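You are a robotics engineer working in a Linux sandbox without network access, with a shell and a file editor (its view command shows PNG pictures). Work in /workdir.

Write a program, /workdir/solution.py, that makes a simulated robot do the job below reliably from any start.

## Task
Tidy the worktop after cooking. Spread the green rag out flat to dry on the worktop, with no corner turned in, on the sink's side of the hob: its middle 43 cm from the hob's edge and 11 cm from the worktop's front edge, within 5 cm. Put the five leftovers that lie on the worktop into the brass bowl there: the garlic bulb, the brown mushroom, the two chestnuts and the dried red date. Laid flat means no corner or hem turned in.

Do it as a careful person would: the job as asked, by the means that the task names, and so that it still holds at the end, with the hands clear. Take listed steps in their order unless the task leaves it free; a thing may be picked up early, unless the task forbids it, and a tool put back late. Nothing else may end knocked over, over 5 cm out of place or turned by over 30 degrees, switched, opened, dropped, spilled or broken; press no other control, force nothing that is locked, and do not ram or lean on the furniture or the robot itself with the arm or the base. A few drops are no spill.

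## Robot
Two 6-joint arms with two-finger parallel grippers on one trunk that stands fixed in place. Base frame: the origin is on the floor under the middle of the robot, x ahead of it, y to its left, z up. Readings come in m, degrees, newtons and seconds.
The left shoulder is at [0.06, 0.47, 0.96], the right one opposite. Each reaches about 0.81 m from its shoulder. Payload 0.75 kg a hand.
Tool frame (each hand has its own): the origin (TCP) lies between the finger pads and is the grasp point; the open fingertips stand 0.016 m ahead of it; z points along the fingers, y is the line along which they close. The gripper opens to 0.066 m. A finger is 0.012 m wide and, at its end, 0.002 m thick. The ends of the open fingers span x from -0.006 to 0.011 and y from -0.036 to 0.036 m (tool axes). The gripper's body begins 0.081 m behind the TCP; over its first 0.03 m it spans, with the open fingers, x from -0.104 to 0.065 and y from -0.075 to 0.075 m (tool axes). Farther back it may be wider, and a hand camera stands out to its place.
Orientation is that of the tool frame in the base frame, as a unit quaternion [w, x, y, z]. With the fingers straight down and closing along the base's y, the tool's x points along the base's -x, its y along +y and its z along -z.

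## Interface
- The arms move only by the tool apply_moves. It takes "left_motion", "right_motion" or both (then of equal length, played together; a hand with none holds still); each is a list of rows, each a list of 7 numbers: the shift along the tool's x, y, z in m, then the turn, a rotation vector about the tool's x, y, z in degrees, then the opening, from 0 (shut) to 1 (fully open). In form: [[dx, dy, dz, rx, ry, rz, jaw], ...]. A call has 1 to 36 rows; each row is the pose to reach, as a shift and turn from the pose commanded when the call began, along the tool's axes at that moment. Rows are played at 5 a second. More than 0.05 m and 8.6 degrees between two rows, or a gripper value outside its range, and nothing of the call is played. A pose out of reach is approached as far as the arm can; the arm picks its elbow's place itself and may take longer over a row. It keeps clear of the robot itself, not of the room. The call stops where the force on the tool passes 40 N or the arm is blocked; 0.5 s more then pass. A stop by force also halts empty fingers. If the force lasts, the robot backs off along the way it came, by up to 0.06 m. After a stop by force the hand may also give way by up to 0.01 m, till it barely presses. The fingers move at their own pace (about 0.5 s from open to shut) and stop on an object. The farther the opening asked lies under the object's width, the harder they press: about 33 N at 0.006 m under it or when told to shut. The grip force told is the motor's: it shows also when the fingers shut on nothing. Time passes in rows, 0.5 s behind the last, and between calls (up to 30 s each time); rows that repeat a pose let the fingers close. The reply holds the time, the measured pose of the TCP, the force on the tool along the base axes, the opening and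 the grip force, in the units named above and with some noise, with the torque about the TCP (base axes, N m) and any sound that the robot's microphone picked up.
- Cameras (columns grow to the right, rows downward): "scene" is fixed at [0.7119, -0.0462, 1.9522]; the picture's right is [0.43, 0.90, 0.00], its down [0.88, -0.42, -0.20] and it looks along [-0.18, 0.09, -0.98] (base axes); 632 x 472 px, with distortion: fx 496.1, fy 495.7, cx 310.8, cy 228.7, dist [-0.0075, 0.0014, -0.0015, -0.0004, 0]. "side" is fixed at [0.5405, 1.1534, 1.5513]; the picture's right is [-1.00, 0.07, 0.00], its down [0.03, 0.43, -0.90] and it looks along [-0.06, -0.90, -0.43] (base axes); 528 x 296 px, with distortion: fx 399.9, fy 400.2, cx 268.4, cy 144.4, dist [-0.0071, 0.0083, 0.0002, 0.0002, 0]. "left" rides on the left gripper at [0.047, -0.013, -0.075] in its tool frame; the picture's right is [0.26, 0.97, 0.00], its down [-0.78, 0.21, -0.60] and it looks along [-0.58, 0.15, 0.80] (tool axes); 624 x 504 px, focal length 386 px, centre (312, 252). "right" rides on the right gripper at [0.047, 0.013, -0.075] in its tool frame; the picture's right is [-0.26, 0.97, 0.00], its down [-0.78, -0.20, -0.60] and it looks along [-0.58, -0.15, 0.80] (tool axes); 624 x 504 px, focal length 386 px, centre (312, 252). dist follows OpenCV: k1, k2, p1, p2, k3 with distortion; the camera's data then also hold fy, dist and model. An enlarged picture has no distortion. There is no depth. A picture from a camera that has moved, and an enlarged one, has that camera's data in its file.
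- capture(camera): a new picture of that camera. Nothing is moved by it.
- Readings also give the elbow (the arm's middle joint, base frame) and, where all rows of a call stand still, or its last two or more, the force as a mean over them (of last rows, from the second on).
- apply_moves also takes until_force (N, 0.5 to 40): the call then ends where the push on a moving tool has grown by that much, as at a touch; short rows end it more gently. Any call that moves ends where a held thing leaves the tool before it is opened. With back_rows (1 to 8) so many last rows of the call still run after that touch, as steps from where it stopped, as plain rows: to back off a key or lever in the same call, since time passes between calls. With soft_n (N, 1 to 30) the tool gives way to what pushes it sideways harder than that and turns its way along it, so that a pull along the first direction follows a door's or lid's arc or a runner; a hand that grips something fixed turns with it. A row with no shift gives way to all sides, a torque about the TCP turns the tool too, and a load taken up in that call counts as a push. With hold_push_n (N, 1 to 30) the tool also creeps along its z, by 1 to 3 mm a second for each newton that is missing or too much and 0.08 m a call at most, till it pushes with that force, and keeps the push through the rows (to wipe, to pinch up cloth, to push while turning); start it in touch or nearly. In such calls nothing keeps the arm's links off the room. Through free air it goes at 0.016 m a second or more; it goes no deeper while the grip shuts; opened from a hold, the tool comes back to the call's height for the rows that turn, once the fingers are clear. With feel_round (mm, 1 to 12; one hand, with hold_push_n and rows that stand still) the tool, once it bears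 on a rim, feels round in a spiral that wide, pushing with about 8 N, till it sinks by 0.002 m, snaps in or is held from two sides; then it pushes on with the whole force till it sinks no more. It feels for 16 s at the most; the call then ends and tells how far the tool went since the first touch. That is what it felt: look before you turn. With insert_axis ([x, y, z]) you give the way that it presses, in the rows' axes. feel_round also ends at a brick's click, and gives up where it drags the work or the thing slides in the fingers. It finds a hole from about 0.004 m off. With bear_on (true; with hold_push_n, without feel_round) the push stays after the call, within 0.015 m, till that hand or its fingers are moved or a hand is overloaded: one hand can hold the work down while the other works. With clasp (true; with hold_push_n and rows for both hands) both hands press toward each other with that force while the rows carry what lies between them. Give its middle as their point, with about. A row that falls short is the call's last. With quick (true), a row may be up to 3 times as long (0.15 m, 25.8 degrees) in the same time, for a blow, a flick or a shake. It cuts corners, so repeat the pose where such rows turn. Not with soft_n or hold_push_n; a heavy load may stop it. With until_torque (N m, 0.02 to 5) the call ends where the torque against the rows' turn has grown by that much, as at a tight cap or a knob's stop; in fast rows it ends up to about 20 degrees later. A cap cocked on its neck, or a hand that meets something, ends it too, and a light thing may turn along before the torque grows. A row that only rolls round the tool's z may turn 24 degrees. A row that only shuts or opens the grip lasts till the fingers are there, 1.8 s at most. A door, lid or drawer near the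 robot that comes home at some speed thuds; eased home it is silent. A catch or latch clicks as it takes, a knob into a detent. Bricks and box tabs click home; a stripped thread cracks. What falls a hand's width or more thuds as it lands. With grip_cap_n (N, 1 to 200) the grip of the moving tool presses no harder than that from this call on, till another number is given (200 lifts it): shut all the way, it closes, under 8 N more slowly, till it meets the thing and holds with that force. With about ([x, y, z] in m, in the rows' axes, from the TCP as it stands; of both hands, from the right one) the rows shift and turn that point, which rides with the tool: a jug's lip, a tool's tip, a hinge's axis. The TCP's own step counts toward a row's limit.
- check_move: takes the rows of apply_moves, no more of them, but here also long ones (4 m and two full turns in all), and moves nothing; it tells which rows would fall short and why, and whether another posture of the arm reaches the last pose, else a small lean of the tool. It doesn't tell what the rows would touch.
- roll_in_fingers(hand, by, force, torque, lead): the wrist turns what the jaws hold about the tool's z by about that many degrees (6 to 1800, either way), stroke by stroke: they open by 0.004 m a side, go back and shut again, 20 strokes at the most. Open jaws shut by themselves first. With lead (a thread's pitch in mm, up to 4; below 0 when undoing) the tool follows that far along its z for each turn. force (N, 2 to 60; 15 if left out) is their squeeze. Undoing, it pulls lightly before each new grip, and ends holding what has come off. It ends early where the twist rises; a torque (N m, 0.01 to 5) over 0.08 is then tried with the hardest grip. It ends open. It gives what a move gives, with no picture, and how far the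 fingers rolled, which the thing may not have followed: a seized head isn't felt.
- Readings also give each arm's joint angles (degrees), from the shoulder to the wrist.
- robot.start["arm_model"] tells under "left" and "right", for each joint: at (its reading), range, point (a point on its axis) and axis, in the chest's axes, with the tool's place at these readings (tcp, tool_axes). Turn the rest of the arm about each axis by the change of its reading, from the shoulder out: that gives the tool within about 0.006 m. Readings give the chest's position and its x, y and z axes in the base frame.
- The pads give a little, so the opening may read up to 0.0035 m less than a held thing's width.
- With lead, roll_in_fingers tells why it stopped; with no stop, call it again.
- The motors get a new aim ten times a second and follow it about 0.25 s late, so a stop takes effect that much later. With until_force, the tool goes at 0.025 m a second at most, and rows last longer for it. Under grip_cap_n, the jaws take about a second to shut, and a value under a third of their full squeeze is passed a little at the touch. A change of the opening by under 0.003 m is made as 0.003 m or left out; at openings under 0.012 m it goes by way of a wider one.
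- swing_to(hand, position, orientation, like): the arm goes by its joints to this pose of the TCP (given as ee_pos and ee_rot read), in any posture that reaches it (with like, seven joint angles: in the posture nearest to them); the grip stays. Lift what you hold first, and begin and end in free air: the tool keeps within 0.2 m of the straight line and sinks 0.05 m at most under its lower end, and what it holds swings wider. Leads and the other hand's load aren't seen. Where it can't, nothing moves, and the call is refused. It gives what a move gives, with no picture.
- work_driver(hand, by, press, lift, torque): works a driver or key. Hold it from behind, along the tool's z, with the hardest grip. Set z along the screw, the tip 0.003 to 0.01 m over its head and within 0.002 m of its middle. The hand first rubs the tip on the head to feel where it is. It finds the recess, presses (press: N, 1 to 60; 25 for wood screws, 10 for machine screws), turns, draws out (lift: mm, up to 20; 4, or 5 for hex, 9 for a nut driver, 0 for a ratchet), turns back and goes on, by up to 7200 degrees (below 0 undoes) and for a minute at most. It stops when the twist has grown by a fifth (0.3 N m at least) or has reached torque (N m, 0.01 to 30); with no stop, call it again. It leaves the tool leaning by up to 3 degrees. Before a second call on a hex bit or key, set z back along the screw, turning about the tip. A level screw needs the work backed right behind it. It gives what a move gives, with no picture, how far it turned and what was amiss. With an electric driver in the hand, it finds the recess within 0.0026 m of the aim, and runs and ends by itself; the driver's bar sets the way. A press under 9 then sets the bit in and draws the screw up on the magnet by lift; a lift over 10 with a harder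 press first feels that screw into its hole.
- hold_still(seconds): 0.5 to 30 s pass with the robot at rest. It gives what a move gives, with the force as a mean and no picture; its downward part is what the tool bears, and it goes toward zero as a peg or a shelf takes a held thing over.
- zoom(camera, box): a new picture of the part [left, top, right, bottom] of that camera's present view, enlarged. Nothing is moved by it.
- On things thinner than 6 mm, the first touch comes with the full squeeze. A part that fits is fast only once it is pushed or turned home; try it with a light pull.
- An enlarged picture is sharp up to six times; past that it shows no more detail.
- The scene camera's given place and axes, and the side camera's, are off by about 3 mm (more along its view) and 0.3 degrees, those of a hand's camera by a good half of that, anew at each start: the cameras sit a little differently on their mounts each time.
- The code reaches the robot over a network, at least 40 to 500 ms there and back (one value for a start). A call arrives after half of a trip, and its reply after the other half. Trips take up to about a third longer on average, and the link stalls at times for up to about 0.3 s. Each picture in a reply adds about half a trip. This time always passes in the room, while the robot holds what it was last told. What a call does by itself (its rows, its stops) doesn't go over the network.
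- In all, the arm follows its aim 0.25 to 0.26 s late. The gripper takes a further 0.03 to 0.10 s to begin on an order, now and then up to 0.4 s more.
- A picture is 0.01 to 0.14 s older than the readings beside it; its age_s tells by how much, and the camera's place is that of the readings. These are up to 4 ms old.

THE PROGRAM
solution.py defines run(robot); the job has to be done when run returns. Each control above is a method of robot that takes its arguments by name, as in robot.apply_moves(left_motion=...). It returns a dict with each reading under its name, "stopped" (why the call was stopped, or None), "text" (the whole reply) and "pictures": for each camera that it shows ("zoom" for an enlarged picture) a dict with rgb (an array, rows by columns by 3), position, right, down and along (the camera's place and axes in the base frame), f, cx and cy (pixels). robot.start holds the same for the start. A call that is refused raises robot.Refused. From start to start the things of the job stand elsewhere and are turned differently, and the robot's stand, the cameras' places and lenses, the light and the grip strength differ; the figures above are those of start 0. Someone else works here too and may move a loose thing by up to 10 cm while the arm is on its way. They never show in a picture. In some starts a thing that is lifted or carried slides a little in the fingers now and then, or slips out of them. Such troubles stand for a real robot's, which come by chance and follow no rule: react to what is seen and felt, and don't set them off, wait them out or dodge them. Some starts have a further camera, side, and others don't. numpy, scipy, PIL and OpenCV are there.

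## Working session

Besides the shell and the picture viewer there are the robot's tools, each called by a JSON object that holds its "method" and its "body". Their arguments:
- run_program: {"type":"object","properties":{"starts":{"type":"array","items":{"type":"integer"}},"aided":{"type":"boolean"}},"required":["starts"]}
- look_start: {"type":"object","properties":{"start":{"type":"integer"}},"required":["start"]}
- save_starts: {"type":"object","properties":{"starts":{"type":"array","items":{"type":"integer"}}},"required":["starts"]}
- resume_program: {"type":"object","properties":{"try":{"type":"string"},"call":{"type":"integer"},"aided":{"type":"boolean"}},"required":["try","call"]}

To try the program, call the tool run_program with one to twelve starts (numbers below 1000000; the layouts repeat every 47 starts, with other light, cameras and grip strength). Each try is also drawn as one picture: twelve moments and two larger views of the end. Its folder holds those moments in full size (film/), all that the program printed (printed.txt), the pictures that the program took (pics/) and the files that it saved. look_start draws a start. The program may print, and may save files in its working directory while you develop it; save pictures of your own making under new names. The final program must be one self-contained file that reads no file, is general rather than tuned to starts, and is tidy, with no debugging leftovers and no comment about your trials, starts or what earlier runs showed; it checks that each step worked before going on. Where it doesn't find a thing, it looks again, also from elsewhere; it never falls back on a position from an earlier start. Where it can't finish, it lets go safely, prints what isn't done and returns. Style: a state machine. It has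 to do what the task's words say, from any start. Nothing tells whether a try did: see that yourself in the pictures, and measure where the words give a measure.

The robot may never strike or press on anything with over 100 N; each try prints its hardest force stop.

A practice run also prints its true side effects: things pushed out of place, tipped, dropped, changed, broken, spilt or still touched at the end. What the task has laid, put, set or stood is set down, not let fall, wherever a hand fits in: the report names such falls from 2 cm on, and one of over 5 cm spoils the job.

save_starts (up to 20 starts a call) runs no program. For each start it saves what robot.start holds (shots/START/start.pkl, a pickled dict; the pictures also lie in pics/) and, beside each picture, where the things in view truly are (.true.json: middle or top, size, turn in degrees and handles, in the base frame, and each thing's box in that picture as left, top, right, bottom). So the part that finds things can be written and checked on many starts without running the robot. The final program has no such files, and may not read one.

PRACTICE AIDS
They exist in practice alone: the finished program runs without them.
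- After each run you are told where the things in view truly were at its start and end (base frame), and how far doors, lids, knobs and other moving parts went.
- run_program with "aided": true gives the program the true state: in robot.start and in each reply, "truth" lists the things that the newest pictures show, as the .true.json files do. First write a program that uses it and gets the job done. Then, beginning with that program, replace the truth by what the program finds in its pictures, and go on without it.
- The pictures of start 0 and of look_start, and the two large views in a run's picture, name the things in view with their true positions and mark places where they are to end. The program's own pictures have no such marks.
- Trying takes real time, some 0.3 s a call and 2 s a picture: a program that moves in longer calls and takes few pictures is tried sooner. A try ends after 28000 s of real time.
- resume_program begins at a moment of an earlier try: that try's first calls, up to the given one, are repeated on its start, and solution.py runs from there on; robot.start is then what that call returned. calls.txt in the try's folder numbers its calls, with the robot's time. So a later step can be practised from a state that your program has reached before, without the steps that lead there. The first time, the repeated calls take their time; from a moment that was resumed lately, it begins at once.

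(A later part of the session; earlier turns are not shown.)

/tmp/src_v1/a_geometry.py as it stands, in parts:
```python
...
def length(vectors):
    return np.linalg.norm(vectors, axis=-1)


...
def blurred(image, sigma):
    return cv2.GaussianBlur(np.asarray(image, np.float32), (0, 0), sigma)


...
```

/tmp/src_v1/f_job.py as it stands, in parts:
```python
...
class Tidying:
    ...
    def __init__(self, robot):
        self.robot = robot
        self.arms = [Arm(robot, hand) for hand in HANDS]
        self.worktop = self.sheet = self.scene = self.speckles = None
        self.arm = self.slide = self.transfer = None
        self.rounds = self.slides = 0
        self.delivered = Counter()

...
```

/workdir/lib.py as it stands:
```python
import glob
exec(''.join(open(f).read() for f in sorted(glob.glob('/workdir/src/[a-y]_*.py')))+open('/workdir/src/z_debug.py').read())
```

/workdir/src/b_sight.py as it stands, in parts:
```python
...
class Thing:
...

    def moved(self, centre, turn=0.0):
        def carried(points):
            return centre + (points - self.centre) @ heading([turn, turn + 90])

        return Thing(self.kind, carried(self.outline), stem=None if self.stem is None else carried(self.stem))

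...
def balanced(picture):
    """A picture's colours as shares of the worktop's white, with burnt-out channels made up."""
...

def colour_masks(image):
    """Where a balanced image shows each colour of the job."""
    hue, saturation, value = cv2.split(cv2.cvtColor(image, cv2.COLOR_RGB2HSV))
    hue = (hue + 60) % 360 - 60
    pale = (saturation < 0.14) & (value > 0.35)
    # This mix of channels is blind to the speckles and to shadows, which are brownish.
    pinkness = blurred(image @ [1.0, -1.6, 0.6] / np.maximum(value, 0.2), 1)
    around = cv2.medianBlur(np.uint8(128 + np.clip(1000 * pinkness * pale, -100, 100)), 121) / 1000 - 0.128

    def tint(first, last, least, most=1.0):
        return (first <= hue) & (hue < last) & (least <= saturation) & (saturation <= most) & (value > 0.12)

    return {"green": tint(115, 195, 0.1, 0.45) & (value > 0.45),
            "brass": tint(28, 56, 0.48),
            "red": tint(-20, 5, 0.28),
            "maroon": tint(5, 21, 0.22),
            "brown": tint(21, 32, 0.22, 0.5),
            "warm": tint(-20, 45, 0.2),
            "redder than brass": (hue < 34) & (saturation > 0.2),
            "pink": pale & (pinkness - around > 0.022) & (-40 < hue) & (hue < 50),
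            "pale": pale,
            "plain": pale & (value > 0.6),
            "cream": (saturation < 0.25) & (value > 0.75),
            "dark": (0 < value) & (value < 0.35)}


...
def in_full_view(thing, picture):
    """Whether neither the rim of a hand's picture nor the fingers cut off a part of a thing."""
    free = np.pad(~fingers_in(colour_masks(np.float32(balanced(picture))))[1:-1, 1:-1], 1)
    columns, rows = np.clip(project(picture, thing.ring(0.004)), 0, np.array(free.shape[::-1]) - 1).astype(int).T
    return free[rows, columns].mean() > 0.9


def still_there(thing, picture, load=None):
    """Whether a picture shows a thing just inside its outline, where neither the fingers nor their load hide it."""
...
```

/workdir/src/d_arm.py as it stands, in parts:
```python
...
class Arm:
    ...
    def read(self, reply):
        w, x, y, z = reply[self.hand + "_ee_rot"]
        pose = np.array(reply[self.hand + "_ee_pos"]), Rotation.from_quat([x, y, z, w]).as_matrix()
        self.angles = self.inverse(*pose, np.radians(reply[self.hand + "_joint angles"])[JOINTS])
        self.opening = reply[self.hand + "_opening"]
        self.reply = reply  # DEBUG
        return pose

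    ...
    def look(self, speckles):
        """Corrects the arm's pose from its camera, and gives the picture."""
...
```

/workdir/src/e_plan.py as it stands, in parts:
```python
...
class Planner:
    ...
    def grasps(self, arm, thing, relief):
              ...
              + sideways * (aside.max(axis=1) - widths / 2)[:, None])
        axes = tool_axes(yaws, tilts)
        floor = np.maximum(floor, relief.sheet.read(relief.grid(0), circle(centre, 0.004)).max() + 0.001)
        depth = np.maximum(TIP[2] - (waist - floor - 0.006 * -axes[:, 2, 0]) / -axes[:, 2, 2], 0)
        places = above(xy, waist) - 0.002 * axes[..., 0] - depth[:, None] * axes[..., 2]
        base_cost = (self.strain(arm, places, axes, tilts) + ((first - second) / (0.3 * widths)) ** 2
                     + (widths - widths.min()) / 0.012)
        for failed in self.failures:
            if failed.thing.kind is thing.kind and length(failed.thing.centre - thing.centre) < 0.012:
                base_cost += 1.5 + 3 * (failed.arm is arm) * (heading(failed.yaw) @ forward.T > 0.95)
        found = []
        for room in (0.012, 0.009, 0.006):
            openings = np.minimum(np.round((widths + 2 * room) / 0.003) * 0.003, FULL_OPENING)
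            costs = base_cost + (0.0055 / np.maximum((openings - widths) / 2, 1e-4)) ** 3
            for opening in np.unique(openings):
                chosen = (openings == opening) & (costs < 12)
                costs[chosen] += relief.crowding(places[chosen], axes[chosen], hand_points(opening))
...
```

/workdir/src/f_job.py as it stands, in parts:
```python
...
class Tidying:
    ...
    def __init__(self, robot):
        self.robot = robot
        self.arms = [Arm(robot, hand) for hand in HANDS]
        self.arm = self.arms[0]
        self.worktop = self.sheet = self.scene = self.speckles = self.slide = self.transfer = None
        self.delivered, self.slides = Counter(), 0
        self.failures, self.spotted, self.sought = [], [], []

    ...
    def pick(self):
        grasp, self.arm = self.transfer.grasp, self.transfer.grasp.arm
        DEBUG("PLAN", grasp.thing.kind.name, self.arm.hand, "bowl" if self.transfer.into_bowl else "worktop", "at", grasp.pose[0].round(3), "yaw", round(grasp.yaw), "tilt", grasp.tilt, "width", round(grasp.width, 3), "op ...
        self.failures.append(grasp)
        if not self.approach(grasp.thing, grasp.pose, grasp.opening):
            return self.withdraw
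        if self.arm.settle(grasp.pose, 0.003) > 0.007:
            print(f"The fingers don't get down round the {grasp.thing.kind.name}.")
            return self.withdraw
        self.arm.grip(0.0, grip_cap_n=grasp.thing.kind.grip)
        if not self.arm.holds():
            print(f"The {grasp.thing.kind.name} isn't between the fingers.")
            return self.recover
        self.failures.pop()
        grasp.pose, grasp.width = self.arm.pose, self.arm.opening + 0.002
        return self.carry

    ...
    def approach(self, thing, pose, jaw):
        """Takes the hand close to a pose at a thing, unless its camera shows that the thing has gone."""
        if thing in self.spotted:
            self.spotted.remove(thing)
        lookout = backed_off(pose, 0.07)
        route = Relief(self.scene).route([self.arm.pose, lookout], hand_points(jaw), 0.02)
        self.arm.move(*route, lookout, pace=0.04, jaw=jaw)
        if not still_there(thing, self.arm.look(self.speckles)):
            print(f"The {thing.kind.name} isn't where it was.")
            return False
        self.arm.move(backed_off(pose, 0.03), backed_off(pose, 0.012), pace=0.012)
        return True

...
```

```bash
cd /workdir/runs/011_start149 && grep -v '^   locate\|^move\|^  \[' debug.txt | cut -c1-230 | grep -v "^STATE" | head -90; ls pics | tr '\n' ' '
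```

```text
SURVEY 0 rag (array([0.088, 0.643]), array([0.101, 0.151], dtype=float32)) bowl [ 0.515 -0.112] [('date', 0.485, -0.273), ('mushroom', 0.62, 0.034), ('chestnut', 0.486, 0.134), ('chestnut', 0.486, 0.078), ('garlic', 0.571, -0.228)
look left [0.2481 0.2522 1.0799] surprise mm [-0.3  2.5  2.7] deg [ 1.5 -0.4 -0.9]
look right [ 0.2456 -0.2436  1.0774] surprise mm [-6.   9.  -1.4] deg [-1.9 -0.8  2.8]
PLAN mushroom left worktop at [0.614 0.038 0.915] yaw -38 tilt 48 width 0.012 open 0.036 cost 1.9 7.8 release [ 0.501 -0.004  0.915] tilt 48.0
look left [0.5906 0.0537 0.9811] surprise mm [-0.4 -1.1 -2.8] deg [-0.  -0.2  0.1]
still there mushroom 29 hidden 0 absent 0
settle miss [ 0.  -0.4  1.2]
grip left 0.0 t 19.2 jaw 0.0099 6.3
look left FAILED
settle miss [-0.1  0.3  1.1]
grip left 0.0229 t 26.7 jaw 0.0229 0.0
SURVEY 1 rag (array([0.088, 0.643]), array([0.101, 0.151], dtype=float32)) bowl [ 0.515 -0.112] [('date', 0.486, -0.274), ('mushroom', 0.504, -0.009), ('chestnut', 0.486, 0.134), ('chestnut', 0.486, 0.078), ('garlic', 0.571, -0.22
PLAN slide left [0.563 0.275 0.902] [0.578 0.063 0.902] tilt 36.0
look left [0.5392 0.2849 0.9668] surprise mm [-1.6  1.5 -0.8] deg [-0.1  0.1 -0.1]
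still there rag 28 hidden 0 absent 0
press miss [ 1.6 -2.5 -1.8]
slide miss [ 1.2 -0.6 -2.1]
SURVEY 2 rag (array([0.11, 0.43]), array([0.101, 0.15 ], dtype=float32)) bowl [ 0.515 -0.112] [('date', 0.486, -0.274), ('mushroom', 0.504, -0.009), ('chestnut', 0.486, 0.134), ('chestnut', 0.486, 0.078), ('garlic', 0.571, -0.228)
  options date [None, ('r', True, 0.1, 1.9)]
PLAN date right bowl at [ 0.487 -0.274  0.898] yaw 1 tilt 0 width 0.02 open 0.045 cost 0.1 1.9 release [ 0.514 -0.113  0.908] tilt 16.0
look right [ 0.4894 -0.2788  0.9686] surprise mm [ 2.3 -4.9 -0.5] deg [-0.2 -0.   0.1]
still there date 60 hidden 0 absent 0
settle miss [-0.5  0.6  0.3]
grip right 0.0 t 64.6 jaw 0.0191 7.5
look right [ 0.5143 -0.1107  0.9643] surprise mm [-0.   1.3  0.6] deg [ 0.1  0.1 -0.1]
still there bowl 43 hidden 15 absent 2
settle miss [0.5 0.  0.6]
grip right 0.032100000000000004 t 74.0 jaw 0.0322 0.0
SURVEY 3 rag (array([0.11, 0.43]), array([0.101, 0.151], dtype=float32)) bowl [ 0.515 -0.112] [('mushroom', 0.504, -0.009), ('chestnut', 0.486, 0.134), ('chestnut', 0.486, 0.078), ('garlic', 0.571, -0.228)] in: []
  options chestnut [('l', True, 0.5, 11.1), None, ('l', False, 0.6, 11.9), None]
  options chestnut [('l', True, 0.6, 11.1), ('r', True, 2.3, 5.1)]
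PLAN chestnut right bowl at [0.48  0.077 0.899] yaw 40 tilt 44 width 0.031 open 0.048 cost 2.3 5.1 release [ 0.535 -0.11   0.927] tilt 24.0
look right [0.4629 0.0635 0.968 ] surprise mm [ 0.8  1.4 -1.3] deg [ 0.3 -0.  -0.1]
still there chestnut 51 hidden 0 absent 0
settle miss [ 0.6 -0.5  2.6]
grip right 0.0 t 91.7 jaw 0.0287 7.7
look right [ 0.5375 -0.1105  0.9689] surprise mm [ 1.  -1.2  0.4] deg [-0.1 -0.  -0.1]
still there bowl 33 hidden 16 absent 0
settle miss [-0.1  0.5 -0.1]
grip right 0.0417 t 101.0 jaw 0.0415 0.0
SURVEY 4 rag (array([0.11, 0.43]), array([0.101, 0.151], dtype=float32)) bowl [ 0.515 -0.112] [('mushroom', 0.504, -0.008), ('chestnut', 0.486, 0.134), ('garlic', 0.571, -0.227)] in: []
  options chestnut [('l', True, 0.5, 11.1), ('r', True, 4.8, 8.1), ('l', False, 0.6, 9.8), ('r', False, 4.8, 11.1)]
  options mushroom [('l', True, 0.9, 7.4), ('r', True, 1.8, 4.5)]
PLAN chestnut right bowl at [0.482 0.131 0.898] yaw 55 tilt 52 width 0.03 open 0.054 cost 4.8 8.1 release [ 0.515 -0.111  0.927] tilt 24.0
look right [0.4625 0.1082 0.9669] surprise mm [-0.8  0.9 -0.3] deg [ 0.  -0.   0.2]
still there chestnut 32 hidden 7 absent 0
settle miss [-0.   0.1  2.4]
grip right 0.0 t 120.0 jaw 0.029 6.2
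look right [ 0.5159 -0.112   0.9687] surprise mm [ 1.  -1.   0.2] deg [ 0.1  0.  -0.2]
still there bowl 41 hidden 20 absent 0
settle miss [-0.8  0.1  0.2]
grip right 0.041999999999999996 t 130.3 jaw 0.042 0.0
SURVEY 5 rag (array([0.11, 0.43]), array([0.101, 0.151], dtype=float32)) bowl [ 0.515 -0.112] [('mushroom', 0.504, -0.008), ('garlic', 0.571, -0.227)] in: []
  options mushroom [('l', True, 0.9, 7.5), ('r', True, 1.8, 4.4)]
PLAN mushroom right bowl at [ 0.499 -0.009  0.915] yaw 4 tilt 40 width 0.012 open 0.036 cost 1.8 4.4 release [ 0.522 -0.1    0.943] tilt 24.0
look right [ 0.4729 -0.0087  0.9849] surprise mm [-0.6  0.5 -0.1] deg [ 0.2  0.1 -0.2]
still there mushroom 34 hidden 0 absent 0
settle miss [0.8 0.3 1.9]
grip right 0.0 t 147.5 jaw 0.0096 6.7
look right [ 0.5214 -0.1011  0.9836] surprise mm [-0.5  0.1  1.5] deg [-0.2 -0.3  0.3]
still there bowl 35 hidden 22 absent 0
settle miss [1.5 1.1 1.7]
grip right 0.0226 t 156.5 jaw 0.0226 0.0
SURVEY 6 rag (array([0.11, 0.43]), array([0.101, 0.15 ], dtype=float32)) bowl [ 0.515 -0.112] [('garlic', 0.571, -0.228)] in: ['mushroom']
  options garlic [None, ('r', True, 1.1, 5.2)]
PLAN garlic right bowl at [ 0.569 -0.228  0.9  ] yaw 49 tilt 20 width 0.05 open 0.066 cost 1.1 5.2 release [ 0.507 -0.122  0.947] tilt 16.0
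look right [ 0.5607 -0.238   0.9702] surprise mm [-0.  -0.8  0. ] deg [-0.1 -0.1  0.1]
still there garlic 60 hidden 0 absent 22
SURVEY 7 rag (array([0.11, 0.43]), array([0.101, 0.151], dtype=float32)) bowl [ 0.515 -0.112] [('garlic', 0.571, -0.227)] in: ['mushroom']
  options garlic [None, ('r', True, 2.8, 7.0), None, ('r', False, 2.8, 7.8)]
PLAN garlic right bowl at [ 0.57  -0.229  0.899] yaw 25 tilt 12 width 0.051 open 0.066 cost 2.8 7.0 release [ 0.509 -0.124  0.949] tilt 16.0
look right [ 0.5633 -0.234   0.9709] surprise mm [ 1.2 -0.   0.1] deg [ 0.1 -0.  -0.1]
still there garlic 60 hidden 0 absent 21
SURVEY 8 rag (array([0.11, 0.43]), array([0.101, 0.15 ], dtype=float32)) bowl [ 0.515 -0.112] [('garlic', 0.571, -0.228)] in: ['mushroom']
  options garlic [None, ('r', True, 4.3, 8.1), None, ('r', False, 4.3, 8.7)]
PLAN garlic right bowl at [ 0.574 -0.23   0.899] yaw -29 tilt 12 width 0.048 open 0.066 cost 4.3 8.1 release [ 0.501 -0.122  0.939] tilt 8.0
look right [ 0.5692 -0.2269  0.9739] surprise mm [ 1.4 -1.  -0.1] deg [ 0.3 -0.  -0. ]
still there garlic 60 hidden 0 absent 19
SURVEY 9 rag (array([0.11, 0.43]), array([0.101, 0.151], dtype=float32)) bowl [ 0.515 -0.112] [('garlic', 0.571, -0.228)] in: ['mushroom']
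  options garlic [None, ('r', True, 6.0, 10.1), None, ('r', False, 6.0, 10.9)]
PLAN garlic right bowl at [ 0.57  -0.224  0.899] yaw 73 tilt 12 width 0.053 open 0.066 cost 6.0 10.1 release [ 0.496 -0.111  0.944] tilt 16.0
look right [ 0.566  -0.2312  0.9743] surprise mm [-2.6  1.2  0.4] deg [-0.1 -0.4  0. ]
still there garlic 60 hidden 0 absent 22
SURVEY 10 rag (array([0.11, 0.43]), array([0.101, 0.151], dtype=float32)) bowl [ 0.515 -0.112] [('garlic', 0.571, -0.228)] in: ['mushroom']
  options garlic [None, ('r', True, 8.5, 12.8), None, ('r', False, 8.6, 13.4)]
PLAN garlic right bowl at [ 0.57  -0.224  0.9  ] yaw 97 tilt 28 width 0.053 open 0.066 cost 8.5 12.8 release [ 0.511 -0.119  0.949] tilt 16.0
look right [ 0.5725 -0.2405  0.9717] surprise mm [-0.5  0.   0.8] deg [-0.2 -0.   0.1]
still there garlic 60 hidden 0 absent 47
SURVEY 11 rag (array([0.11, 0.43]), array([0.101, 0.15 ], dtype=float32)) bowl [ 0.515 -0.112] [('garlic', 0.571, -0.228)] in: ['mushroom']
  options garlic [None, ('r', True, 10.1, 14.1), None, ('r', False, 10.1, 14.9)]
000_left.json 000_left.png 000_right.json 000_right.png 000_scene.json 000_scene.png 000_side.json 000_side.png 004_scene.json 004_scene.png 005_scene.json 005_scene.png 006_zoom.json 006_zoom.png 007_zoom.json 007_zoom.png 008_zoom.json 008_zoom.png 009_left.json 009_left.png 010_right.json 010_right.png 013_left.json 013_left.png 019_left.json 019_left.png 027_scene.json 027_scene.png 028_zoom.json 028_zoom.png 029_zoom.json 029_zoom.png 030_zoom.json 030_zoom.png 032_left.json 032_left.png 041_scene.json 041_scene.png 042_zoom.json 042_zoom.png 043_zoom.json 043_zoom.png 044_zoom.json 044_zoom.png 046_right.json 046_right.png 053_right.json 053_right.png 061_scene.json 061_scene.png 062_zoom.json 062_zoom.png 063_zoom.json 063_zoom.png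 064_zoom.json 064_zoom.png 067_right.json 067_right.png 073_right.json 073_right.png 081_scene.json 081_scene.png 082_zoom.json 082_zoom.png 083_zoom.json 083_zoom.png 084_zoom.json 084_zoom.png 087_right.json 087_right.png 093_right.json 093_right.png 101_scene.json 101_scene.png 102_zoom.json 102_zoom.png 103_zoom.json 103_zoom.png 104_zoom.json 104_zoom.png 106_right.json 106_right.png 113_right.json 113_right.png 120_scene.json 120_scene.png 121_zoom.json 121_zoom.png 122_zoom.json 122_zoom.png 123_zoom.json 123_zoom.png 125_right.json 125_right.png 129_scene.json 129_scene.png 130_zoom.json 130_zoom.png 131_zoom.json 131_zoom.png 132_zoom.json 132_zoom.png 134_right.json 134_right.png 138_scene.json 138_scene.png 139_zoom.json 139_zoom.png 140_zoom.json 140_zoom.png 141_zoom.json 141_zoom.png 143_right.json 143_right.png 147_scene.json 147_scene.png 148_zoom.json 148_zoom.png 149_zoom.json 149_zoom.png 150_zoom.json 150_zoom.png 152_right.json 152_right.png 156_scene.json 156_scene.png 157_zoom.json 157_zoom.png 158_zoom.json 158_zoom.png 159_zoom.json 159_zoom.png 161_right.json 161_right.png 165_scene.json 165_scene.png 166_zoom.json 166_zoom.png 167_zoom.json 167_zoom.png 168_zoom.json 168_zoom.png 170_right.json 170_right.png 176_right.json 176_right.png 183_scene.json 183_scene.png 184_zoom.json 184_zoom.png 185_zoom.json 185_zoom.png 186_zoom.json 186_zoom.png 
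```

```bash
cd /workdir && cat t_wb.py | head -20; cat > t_pink.py <<'E'
from lib import *
import sys,json
def load(png):
    d=json.load(open(png[:-4]+'.json'));d={k:(np.array(v) if isinstance(v,list) else v) for k,v in d.items()};d['rgb']=cv2.imread(png)[:,:,::-1].copy();return d
if __name__=='__main__':
    rows=[]
    for p in sys.argv[1:]:
        P=load(p);b=np.float32(balanced(P));m=colour_masks(b)
        v=b.max(-1);pk=blurred(b@[1,-1.6,.6]/np.maximum(v,.2),1)
        rows.append(np.hstack([P['rgb'][:,:,::-1],cv2.cvtColor(np.uint8(np.clip(128+pk*1000,0,255)),cv2.COLOR_GRAY2BGR),np.uint8(np.dstack([m['pink'],m['pale'],m['pink']])*255)]))
    cv2.imwrite('/tmp/o.jpg',cv2.resize(np.vstack(rows),None,fx=.7,fy=.7))
E
python3 t_pink.py runs/011_start149/pics/{125,143,161}_right.png
```

```text
from lib import *
import json,re
from PIL import Image
def load(f):
    d=json.load(open(f[:-4]+'.json')); d={k:(np.array(v) if isinstance(v,list) else v) for k,v in d.items()}; d['rgb']=np.array(Image.open(f).convert('RGB')); return d
if __name__=='__main__':
  for run in sorted(glob.glob('runs/009_*')):
    sc=sorted(glob.glob(run+'/pics/*_scene.png'))[2]; n=int(os.path.basename(sc)[:3]); P=[load(sc)]+[load(f'{run}/pics/{n+k:03d}_zoom.png') for k in (1,2,3)]
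    S=Sheet((0.52,-0.4),(0.8,0.4),0.002); v0,s0,_=S.view(P[0],blurred(P[0]['rgb'],2)); o=[]
    for p in P[1:]:
        v,s,_=S.view(p,blurred(p['rgb'],5)); k=s&s0; o.append((v[k].mean(0)/v0[k].mean(0)).round(2))
    W=Worktop(P[0]); rag=S.read(v0,W.place(.088,.64)); top=np.median(S.read(v0,W.place(*combinations(np.arange(.15,.25,.004),np.arange(.2,.45,.004)))),0)
    g=lambda c:round(float(c[1]/(c[0]+c[2])*2),3)
    print(run[9:],*o,'top',top.round(),g(top),'rag',rag.round(),g(rag))
```

View /tmp/o.jpg

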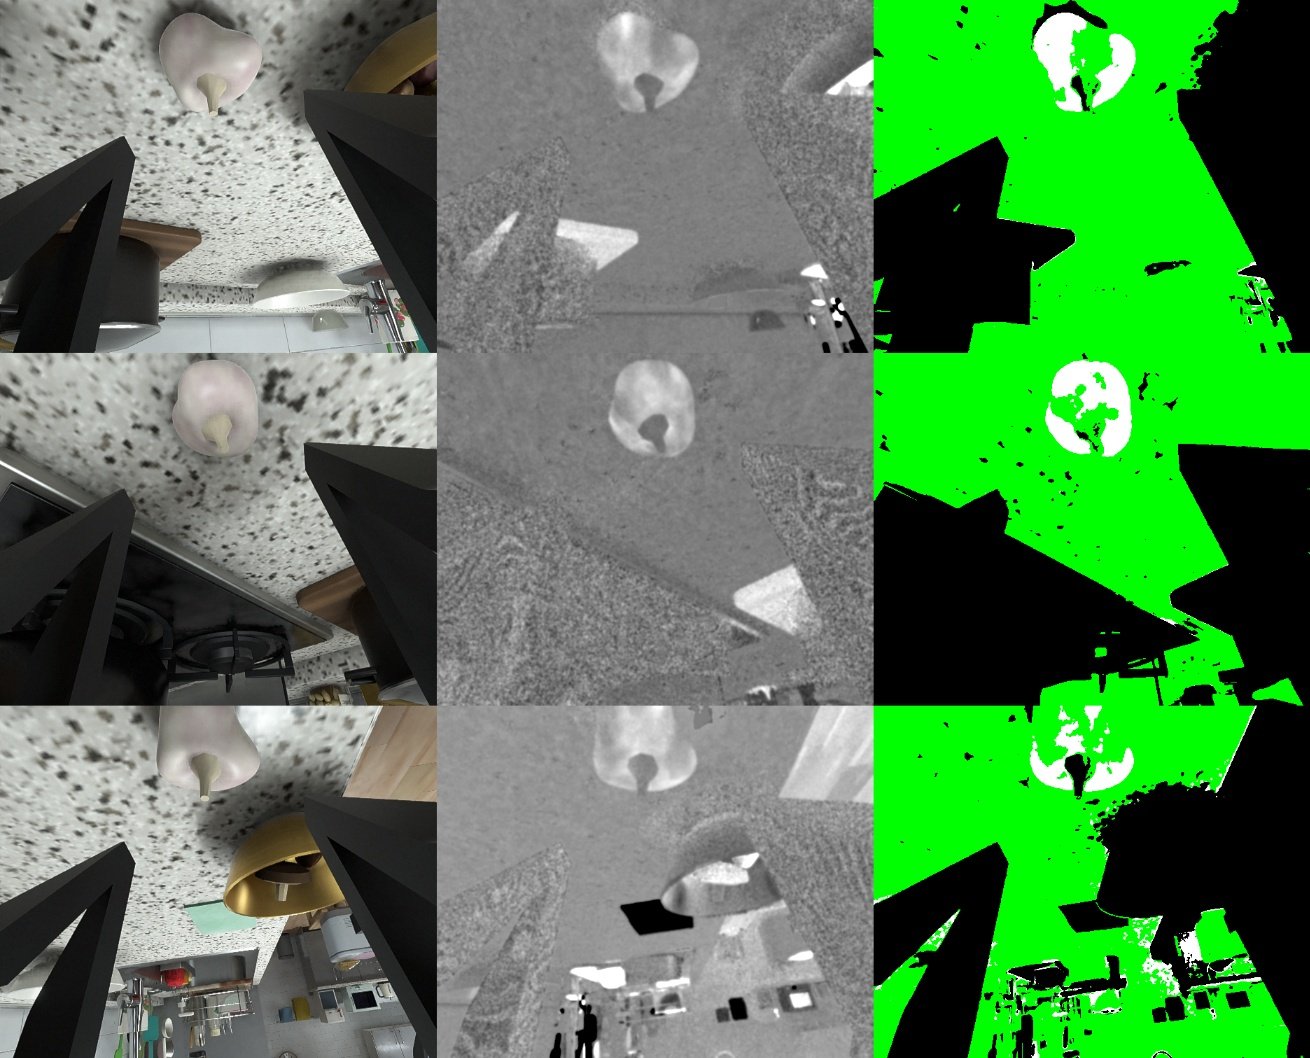

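```bash
cd /workdir && python3 - <<'E'
p='src/b_sight.py';s=open(p).read()
s=s.replace('''def colour_masks(image):
    """Where a balanced image shows each colour of the job."""
''','''def colour_masks(image, scale=1):
    """Where a balanced image, with about scale pixels to a millimetre, shows each colour of the job."""
''')
s=s.replace('''    around = cv2.medianBlur(np.uint8(128 + np.clip(1000 * pinkness * pale, -100, 100)), 121) / 1000 - 0.128
''','''    coded = np.uint8(128 + np.clip(1000 * pinkness * pale, -100, 100))[::scale, ::scale]
    around = cv2.resize(cv2.medianBlur(coded, 121), pale.shape[::-1]) / 1000 - 0.128
''')
s=s.replace("colour_masks(np.float32(balanced(picture)))","colour_masks(np.float32(balanced(picture)), 3)")
open(p,'w').write(s)
p='src/f_job.py';s=open(p).read()
s=s.replace('''        if not still_there(thing, self.arm.look(self.speckles)):
            print(f"The {thing.kind.name} isn't where it was.")
            return False
''','''        picture, missed, self.missed = self.arm.look(self.speckles), self.missed, None
        # A thing that was missed here, and then seen here again from above, hasn't gone.
        if not (missed and thing.lies_like(missed)) and not still_there(thing, picture):
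            print(f"The {thing.kind.name} isn't where it was.")
            self.missed = thing
            return False
''')
s=s.replace("self.worktop = self.sheet = self.scene = self.speckles = self.slide = self.transfer = None","self.worktop = self.sheet = self.scene = self.speckles = None\n        self.slide = self.transfer = self.missed = None")
s=s.replace('''        if not self.approach(grasp.thing, grasp.pose, grasp.opening):
            return self.withdraw
''','''        if not self.approach(grasp.thing, grasp.pose, grasp.opening):
            self.failures.pop()
            return self.withdraw
''')
open(p,'w').write(s)
p='src/b_sight.py';s=open(p).read()
s=s.replace('''    def moved(self, centre, turn=0.0):''','''    def lies_like(self, other):
        return self.kind is other.kind and length(self.centre - other.centre) < 0.008

    def moved(self, centre, turn=0.0):''')
open(p,'w').write(s)
p='src/e_plan.py';s=open(p).read()
s=s.replace("if failed.thing.kind is thing.kind and length(failed.thing.centre - thing.centre) < 0.012:","if thing.lies_like(failed.thing):")
open(p,'w').write(s)
E
sed -i 's/m=colour_masks(b)/m=colour_masks(b,3)/' t_pink.py; python3 t_pink.py runs/011_start149/pics/{125,143,161}_right.png; ./mk.sh
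python3 - <<'E'
import sys;sys.path.insert(0,'/workdir')
from t_pink import *
P=load('/workdir/runs/011_start149/pics/019_left.png');cv2.imwrite('/tmp/o2.jpg',P['rgb'][:,:,::-1])
E
```

```text
(no output)
```

View /tmp/o.jpg

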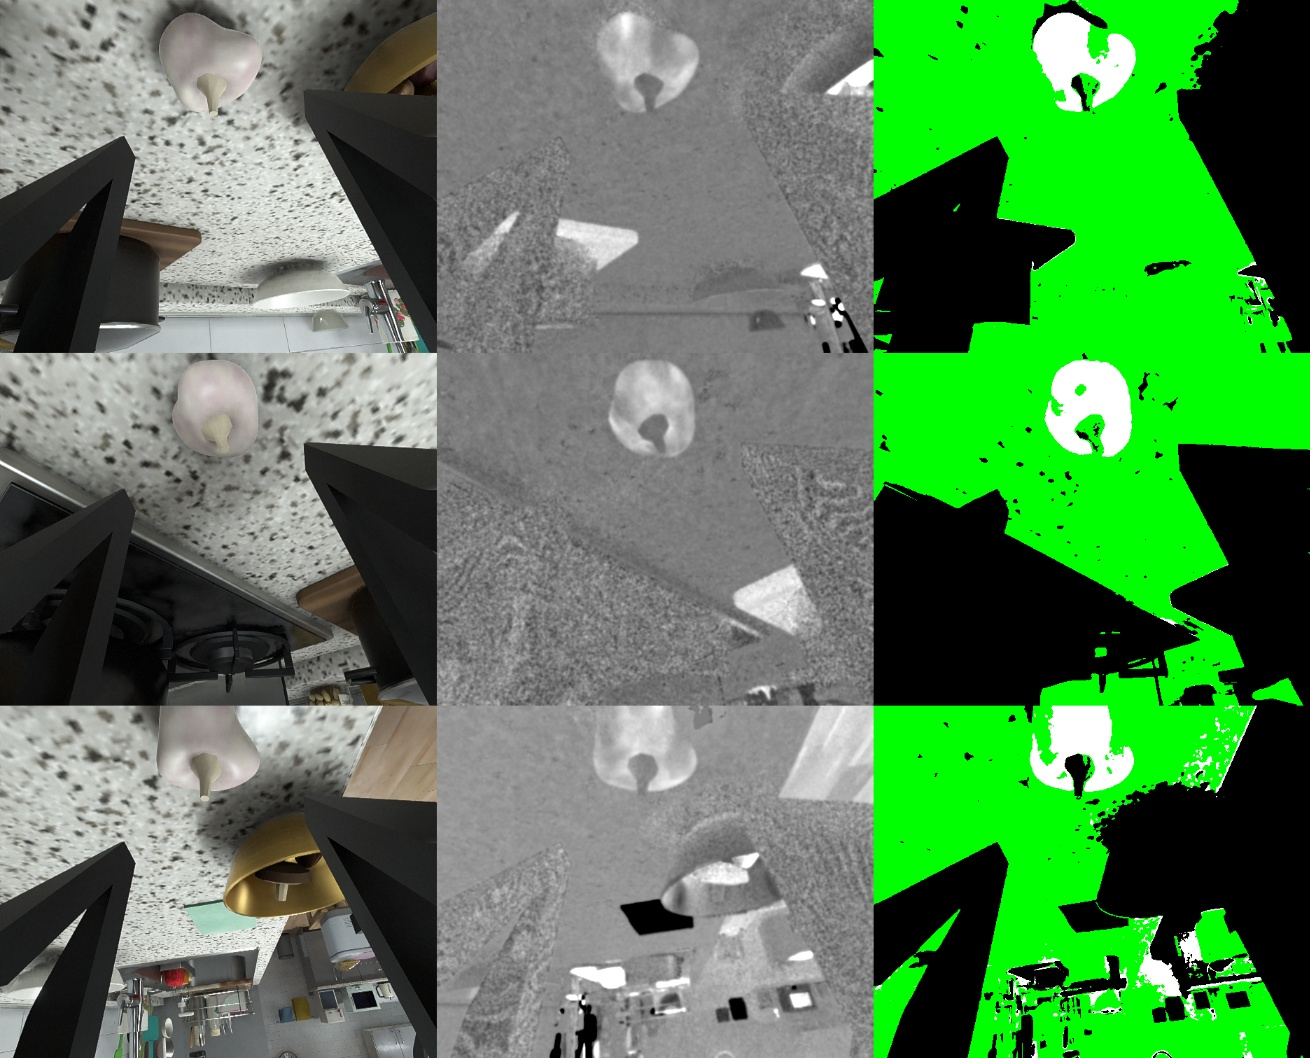

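View /tmp/o2.jpg

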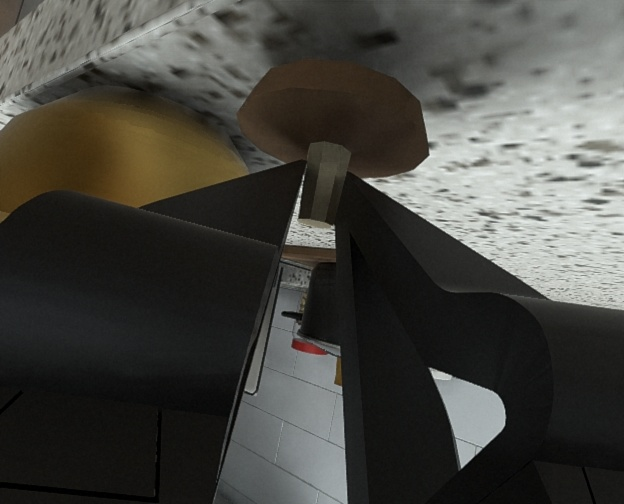

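{"method": "run_program", "body": {"starts": [184,160,148,172,157,158,181,177,183]}}

```text
start 184: the program ran to its end; ended at 156 s after 100 calls; force stops 0; side effects: none; picture: runs/012_start184/film.png
truly, at the start (base frame, m): green rag middle [0.56, 0.299, 0.881], its own corners [[0.495, 0.359, 0.881], [0.528, 0.216, 0.881], [0.625, 0.239, 0.881], [0.591, 0.381, 0.881]], 100% lying open; worktop top [0.64, -0.1, 0.88], turned -90.0 degrees; dried jujube middle [0.485, -0.275, 0.888], turned -90.0 degrees; brass bowl middle [0.515, -0.114, 0.908], turned -90.0 degrees; garlic bulb middle [0.556, -0.227, 0.898], turned 45.0 degrees; shiitake mushroom middle [0.626, -0.048, 0.897], turned -84.0 degrees; chestnut middle [0.485, 0.075, 0.89], turned -90.0 degrees; chestnut middle [0.485, 0.13, 0.89], turned -90.0 degrees
truly, at the end (base frame, m): green rag middle [0.582, 0.089, 0.881], its own corners [[0.532, 0.162, 0.881], [0.533, 0.014, 0.881], [0.632, 0.016, 0.881], [0.63, 0.163, 0.881]], 100% lying open; worktop top [0.64, -0.1, 0.88], turned -90.0 degrees; brass bowl middle [0.515, -0.114, 0.908], turned -90.0 degrees; garlic bulb middle [0.521, -0.087, 0.922], turned 36.0 degrees; shiitake mushroom middle [0.515, -0.136, 0.915], turned -109.0 degrees; chestnut middle [0.501, -0.102, 0.899], turned -157.0 degrees; chestnut middle [0.532, -0.11, 0.894], turned -105.0 degrees
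truly, parts that move: tap lever turns from 0 (shut) to 55 (open) degrees: 0 at the start, 0 to 0 on the way, 0 at the end; top kitchen drawer slides from 0 (shut) to 400 (open) mm: 0 at the start, 0 to 0 on the way, 0 at the end
The rag is laid out and the leftovers are in the bowl.

start 160: the program ran to its end; ended at 222 s after 128 calls; force stops 0; side effects: none; picture: runs/012_start160/film.png
truly, at the start (base frame, m): green rag middle [0.56, 0.299, 0.881], its own corners [[0.495, 0.359, 0.881], [0.528, 0.216, 0.881], [0.625, 0.239, 0.881], [0.591, 0.381, 0.881]], 100% lying open; worktop top [0.64, -0.1, 0.88], turned -90.0 degrees; dried jujube middle [0.485, -0.275, 0.888], turned -90.0 degrees; brass bowl middle [0.515, -0.114, 0.908], turned -90.0 degrees; garlic bulb middle [0.592, -0.256, 0.898], turned -142.0 degrees; shiitake mushroom middle [0.58, 0.059, 0.897], turned 140.0 degrees; chestnut middle [0.485, 0.075, 0.89], turned -90.0 degrees; chestnut middle [0.485, 0.13, 0.89], turned -90.0 degrees
truly, at the end (base frame, m): green rag middle [0.58, 0.094, 0.881], its own corners [[0.529, 0.167, 0.881], [0.533, 0.018, 0.881], [0.632, 0.023, 0.881], [0.627, 0.169, 0.881]], 100% lying open; worktop top [0.64, -0.1, 0.88], turned -90.0 degrees; dried jujube middle [0.524, -0.099, 0.892], turned -112.0 degrees; brass bowl middle [0.515, -0.114, 0.908], turned -90.0 degrees; garlic bulb middle [0.512, -0.142, 0.926], turned -70.0 degrees; shiitake mushroom middle [0.501, -0.097, 0.915], turned -169.0 degrees; chestnut middle [0.508, -0.118, 0.894], turned -87.0 degrees; chestnut middle [0.53, -0.129, 0.896], turned -101.0 degrees
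truly, parts that move: top kitchen drawer slides from 0 (shut) to 400 (open) mm: 0 at the start, 0 to 0 on the way, 0 at the end; tap lever turns from 0 (shut) to 55 (open) degrees: 0 at the start, 0 to 0 on the way, 0 at the end
The date isn't between the fingers.
The rag is laid out and the leftovers are in the bowl.

start 148: the program ran to its end; ended at 240 s after 116 calls; force stops 0; side effects: none; picture: runs/012_start148/film.png
truly, at the start (base frame, m): green rag middle [0.56, 0.299, 0.881], its own corners [[0.495, 0.359, 0.881], [0.528, 0.216, 0.881], [0.625, 0.239, 0.881], [0.591, 0.381, 0.881]], 100% lying open; worktop top [0.64, -0.1, 0.88], turned -90.0 degrees; dried jujube middle [0.485, -0.275, 0.888], turned -90.0 degrees; brass bowl middle [0.515, -0.114, 0.908], turned -90.0 degrees; garlic bulb middle [0.578, -0.307, 0.898], turned 159.0 degrees; shiitake mushroom middle [0.545, 0.031, 0.897], turned -88.0 degrees; chestnut middle [0.485, 0.075, 0.89], turned -90.0 degrees; chestnut middle [0.485, 0.13, 0.89], turned -90.0 degrees
truly, at the end (base frame, m): green rag middle [0.583, 0.088, 0.881], its own corners [[0.533, 0.161, 0.881], [0.534, 0.013, 0.881], [0.633, 0.015, 0.881], [0.631, 0.161, 0.881]], 100% lying open; worktop top [0.64, -0.1, 0.88], turned -90.0 degrees; dried jujube middle [0.511, -0.117, 0.892], turned -43.0 degrees; brass bowl middle [0.515, -0.114, 0.908], turned -90.0 degrees; garlic bulb middle [0.519, -0.087, 0.921], turned 122.0 degrees; shiitake mushroom middle [0.515, -0.136, 0.915], turned -114.0 degrees; chestnut middle [0.535, -0.108, 0.895], turned -93.0 degrees; chestnut middle [0.494, -0.107, 0.899], turned -131.0 degrees
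truly, parts that move: top kitchen drawer slides from 0 (shut) to 400 (open) mm: 0 at the start, 0 to 0 on the way, 0 at the end; tap lever turns from 0 (shut) to 55 (open) degrees: 0 at the start, 0 to 0 on the way, 0 at the end; front ring knob turns from 0 (shut) to 150 (open) degrees: 0 at the start, 0 to 0 on the way, 0 at the end
The rag is laid out and the leftovers are in the bowl.

start 172: the program ran to its end; ended at 236 s after 128 calls; force stops 0; side effects: none; picture: runs/012_start172/film.png
truly, at the start (base frame, m): green rag middle [0.56, 0.299, 0.881], its own corners [[0.495, 0.359, 0.881], [0.528, 0.216, 0.881], [0.625, 0.24, 0.881], [0.591, 0.381, 0.881]], 100% lying open; worktop top [0.64, -0.1, 0.88], turned -90.0 degrees; dried jujube middle [0.485, -0.275, 0.888], turned -90.0 degrees; brass bowl middle [0.515, -0.114, 0.908], turned -90.0 degrees; garlic bulb middle [0.573, -0.227, 0.898], turned 155.0 degrees; shiitake mushroom middle [0.598, 0.003, 0.897], turned 15.0 degrees; chestnut middle [0.485, 0.075, 0.89], turned -90.0 degrees; chestnut middle [0.485, 0.13, 0.89], turned -90.0 degrees
truly, at the end (base frame, m): green rag middle [0.58, 0.091, 0.881], its own corners [[0.525, 0.161, 0.881], [0.537, 0.013, 0.881], [0.635, 0.023, 0.881], [0.623, 0.168, 0.881]], 100% lying open; worktop top [0.64, -0.1, 0.88], turned -90.0 degrees; dried jujube middle [0.511, -0.132, 0.892], turned -152.0 degrees; brass bowl middle [0.515, -0.114, 0.908], turned -90.0 degrees; garlic bulb middle [0.496, -0.13, 0.919], turned 138.0 degrees; shiitake mushroom middle [0.534, -0.114, 0.911], turned 40.0 degrees; chestnut middle [0.491, -0.109, 0.898], turned -80.0 degrees; chestnut middle [0.516, -0.095, 0.894], turned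 -83.0 degrees
truly, parts that move: top kitchen drawer slides from 0 (shut) to 400 (open) mm: 0 at the start, 0 to 0 on the way, 0 at the end; tap lever turns from 0 (shut) to 55 (open) degrees: 0 at the start, 0 to 0 on the way, 0 at the end
The date isn't between the fingers.
The rag is laid out and the leftovers are in the bowl.

start 157: the program ran to its end; ended at 218 s after 116 calls; force stops 0; side effects: chestnut was let fall 2 cm into its place; chestnut was let fall 3 cm into its place; picture: runs/012_start157/film.png
truly, at the start (base frame, m): green rag middle [0.56, 0.349, 0.881], its own corners [[0.495, 0.409, 0.881], [0.528, 0.266, 0.881], [0.625, 0.289, 0.881], [0.591, 0.431, 0.881]], 100% lying open; worktop top [0.64, -0.05, 0.88], turned -90.0 degrees; dried jujube middle [0.485, -0.225, 0.888], turned -90.0 degrees; brass bowl middle [0.515, -0.064, 0.908], turned -90.0 degrees; garlic bulb middle [0.638, -0.162, 0.898], turned 126.0 degrees; shiitake mushroom middle [0.564, 0.122, 0.897], turned 0.0 degrees; chestnut middle [0.485, 0.125, 0.89], turned -90.0 degrees; chestnut middle [0.485, 0.18, 0.89], turned -90.0 degrees
truly, at the end (base frame, m): green rag middle [0.585, 0.137, 0.881], its own corners [[0.528, 0.204, 0.881], [0.543, 0.058, 0.881], [0.642, 0.07, 0.881], [0.625, 0.214, 0.881]], 100% lying open; worktop top [0.64, -0.05, 0.88], turned -90.0 degrees; dried jujube middle [0.528, -0.051, 0.892], turned -47.0 degrees; brass bowl middle [0.515, -0.064, 0.908], turned -90.0 degrees; garlic bulb middle [0.537, -0.061, 0.914], turned 90.0 degrees; shiitake mushroom middle [0.499, -0.05, 0.914], turned -27.0 degrees; chestnut middle [0.494, -0.081, 0.898], turned -62.0 degrees; chestnut middle [0.525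, -0.076, 0.894], turned -41.0 degrees
truly, parts that move: top kitchen drawer slides from 0 (shut) to 400 (open) mm: 0 at the start, 0 to 0 on the way, 0 at the end; tap lever turns from 0 (shut) to 55 (open) degrees: 0 at the start, 0 to 0 on the way, 0 at the end
The rag is laid out and the leftovers are in the bowl.

start 158: the program ran to its end; ended at 217 s after 116 calls; force stops 0; side effects: chestnut was let fall 3 cm into its place; chestnut was let fall 3 cm into its place; picture: runs/012_start158/film.png
truly, at the start (base frame, m): green rag middle [0.56, 0.349, 0.881], its own corners [[0.495, 0.409, 0.881], [0.528, 0.266, 0.881], [0.625, 0.289, 0.881], [0.591, 0.431, 0.881]], 100% lying open; worktop top [0.64, -0.05, 0.88], turned -90.0 degrees; dried jujube middle [0.485, -0.225, 0.888], turned -90.0 degrees; brass bowl middle [0.515, -0.064, 0.908], turned -90.0 degrees; garlic bulb middle [0.564, -0.233, 0.898], turned -87.0 degrees; shiitake mushroom middle [0.559, 0.049, 0.897], turned -51.0 degrees; chestnut middle [0.485, 0.125, 0.89], turned -90.0 degrees; chestnut middle [0.485, 0.18, 0.89], turned -90.0 degrees
truly, at the end (base frame, m): green rag middle [0.583, 0.141, 0.881], its own corners [[0.527, 0.209, 0.881], [0.541, 0.062, 0.881], [0.64, 0.073, 0.881], [0.625, 0.218, 0.881]], 100% lying open; worktop top [0.64, -0.05, 0.88], turned -90.0 degrees; dried jujube middle [0.522, -0.049, 0.892], turned -34.0 degrees; brass bowl middle [0.515, -0.064, 0.908], turned -90.0 degrees; garlic bulb middle [0.511, -0.088, 0.918], turned -38.0 degrees; shiitake mushroom middle [0.503, -0.046, 0.917], turned -70.0 degrees; chestnut middle [0.493, -0.075, 0.895], turned -52.0 degrees; chestnut middle [0.525, -0.078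, 0.894], turned -76.0 degrees
truly, parts that move: top kitchen drawer slides from 0 (shut) to 400 (open) mm: 0 at the start, 0 to 0 on the way, 0 at the end; tap lever turns from 0 (shut) to 55 (open) degrees: 0 at the start, 0 to 0 on the way, 0 at the end
The rag is laid out and the leftovers are in the bowl.

start 181: the program ran to its end; ended at 200 s after 116 calls; force stops 0; side effects: chestnut was let fall 3 cm into its place; picture: runs/012_start181/film.png
truly, at the start (base frame, m): green rag middle [0.56, 0.349, 0.881], its own corners [[0.495, 0.409, 0.881], [0.528, 0.266, 0.881], [0.625, 0.29, 0.881], [0.591, 0.431, 0.881]], 100% lying open; worktop top [0.64, -0.05, 0.88], turned -90.0 degrees; dried jujube middle [0.485, -0.225, 0.888], turned -90.0 degrees; brass bowl middle [0.515, -0.064, 0.908], turned -90.0 degrees; garlic bulb middle [0.575, -0.215, 0.898], turned 107.0 degrees; shiitake mushroom middle [0.597, 0.129, 0.897], turned -73.0 degrees; chestnut middle [0.485, 0.125, 0.89], turned -90.0 degrees; chestnut middle [0.485, 0.18, 0.89], turned -90.0 degrees
truly, at the end (base frame, m): green rag middle [0.581, 0.142, 0.881], its own corners [[0.526, 0.213, 0.881], [0.537, 0.064, 0.881], [0.635, 0.073, 0.881], [0.624, 0.219, 0.881]], 100% lying open; worktop top [0.64, -0.05, 0.88], turned -90.0 degrees; dried jujube middle [0.528, -0.051, 0.892], turned -65.0 degrees; brass bowl middle [0.515, -0.064, 0.908], turned -90.0 degrees; garlic bulb middle [0.498, -0.084, 0.924], turned 113.0 degrees; shiitake mushroom middle [0.53, -0.075, 0.912], turned -80.0 degrees; chestnut middle [0.507, -0.047, 0.9], turned -70.0 degrees; chestnut middle [0.492, -0.075, 0.895], turned -40.0 degrees
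truly, parts that move: top kitchen drawer slides from 0 (shut) to 400 (open) mm: 0 at the start, 0 to 0 on the way, 0 at the end; tap lever turns from 0 (shut) to 55 (open) degrees: 0 at the start, 0 to 0 on the way, 0 at the end
The rag is laid out and the leftovers are in the bowl.

start 177: the program ran to its end; ended at 257 s after 143 calls; force stops 0; side effects: none; picture: runs/012_start177/film.png
truly, at the start (base frame, m): green rag middle [0.61, 0.299, 0.881], its own corners [[0.545, 0.359, 0.881], [0.578, 0.216, 0.881], [0.675, 0.24, 0.881], [0.641, 0.381, 0.881]], 100% lying open; worktop top [0.69, -0.1, 0.88], turned -90.0 degrees; dried jujube middle [0.535, -0.275, 0.888], turned -90.0 degrees; brass bowl middle [0.565, -0.114, 0.908], turned -90.0 degrees; garlic bulb middle [0.616, -0.277, 0.898], turned 155.0 degrees; shiitake mushroom middle [0.574, 0.002, 0.897], turned 108.0 degrees; chestnut middle [0.535, 0.075, 0.89], turned -90.0 degrees; chestnut middle [0.535, 0.13, 0.89], turned -90.0 degrees
truly, at the end (base frame, m): green rag middle [0.631, 0.093, 0.881], its own corners [[0.574, 0.162, 0.881], [0.589, 0.014, 0.881], [0.688, 0.026, 0.881], [0.671, 0.171, 0.881]], 100% lying open; worktop top [0.69, -0.1, 0.88], turned -90.0 degrees; brass bowl middle [0.565, -0.114, 0.908], turned -90.0 degrees; garlic bulb middle [0.559, -0.092, 0.916], turned -134.0 degrees; shiitake mushroom middle [0.57, -0.129, 0.908], turned 118.0 degrees; chestnut middle [0.541, -0.128, 0.896], turned -57.0 degrees; chestnut middle [0.587, -0.112, 0.899], turned -18.0 degrees
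truly, parts that move: top kitchen drawer slides from 0 (shut) to 400 (open) mm: 0 at the start, 0 to 0 on the way, 0 at the end; tap lever turns from 0 (shut) to 55 (open) degrees: 0 at the start, 0 to 0 on the way, 0 at the end
The rag is laid out and the leftovers are in the bowl.

start 183: the program ran to its end; ended at 382 s after 192 calls; force stops 0; side effects: none; picture: runs/012_start183/film.png
truly, at the start (base frame, m): green rag middle [0.61, 0.299, 0.881], its own corners [[0.545, 0.359, 0.881], [0.578, 0.216, 0.881], [0.675, 0.24, 0.881], [0.641, 0.381, 0.881]], 100% lying open; worktop top [0.69, -0.1, 0.88], turned -90.0 degrees; dried jujube middle [0.535, -0.275, 0.888], turned -90.0 degrees; brass bowl middle [0.565, -0.114, 0.908], turned -90.0 degrees; garlic bulb middle [0.606, -0.301, 0.898], turned -58.0 degrees; shiitake mushroom middle [0.624, -0.009, 0.897], turned 87.0 degrees; chestnut middle [0.535, 0.075, 0.89], turned -90.0 degrees; chestnut middle [0.535, 0.13, 0.89], turned -90.0 degrees
truly, at the end (base frame, m): green rag middle [0.633, 0.096, 0.881], its own corners [[0.583, 0.169, 0.881], [0.584, 0.021, 0.881], [0.683, 0.023, 0.881], [0.681, 0.169, 0.881]], 100% lying open; worktop top [0.69, -0.1, 0.88], turned -90.0 degrees; dried jujube middle [0.58, -0.096, 0.896], turned -55.0 degrees; brass bowl middle [0.565, -0.114, 0.908], turned -90.0 degrees; garlic bulb middle [0.585, -0.103, 0.929], turned -94.0 degrees; shiitake mushroom middle [0.552, -0.121, 0.904], turned 129.0 degrees; chestnut middle [0.561, -0.087, 0.901], turned -15.0 degrees; chestnut middle [0.591, -0.114, 0.899], turned -76.0 degrees
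truly, parts that move: top kitchen drawer slides from 0 (shut) to 400 (open) mm: 0 at the start, 0 to 0 on the way, 0 at the end; tap lever turns from 0 (shut) to 55 (open) degrees: 0 at the start, 0 to 0 on the way, 0 at the end
Stopped in carry: stopped in row 9 (right hand): the held thing left the tool; the commanded pose is now the measured one
Stopped in carry: stopped in row 4 (right hand): the held thing left the tool; the commanded pose is now the measured one
Stopped in carry: stopped in row 6 (right hand): the held thing left the tool; the commanded pose is now the measured one
The rag is laid out and the leftovers are in the bowl.
```

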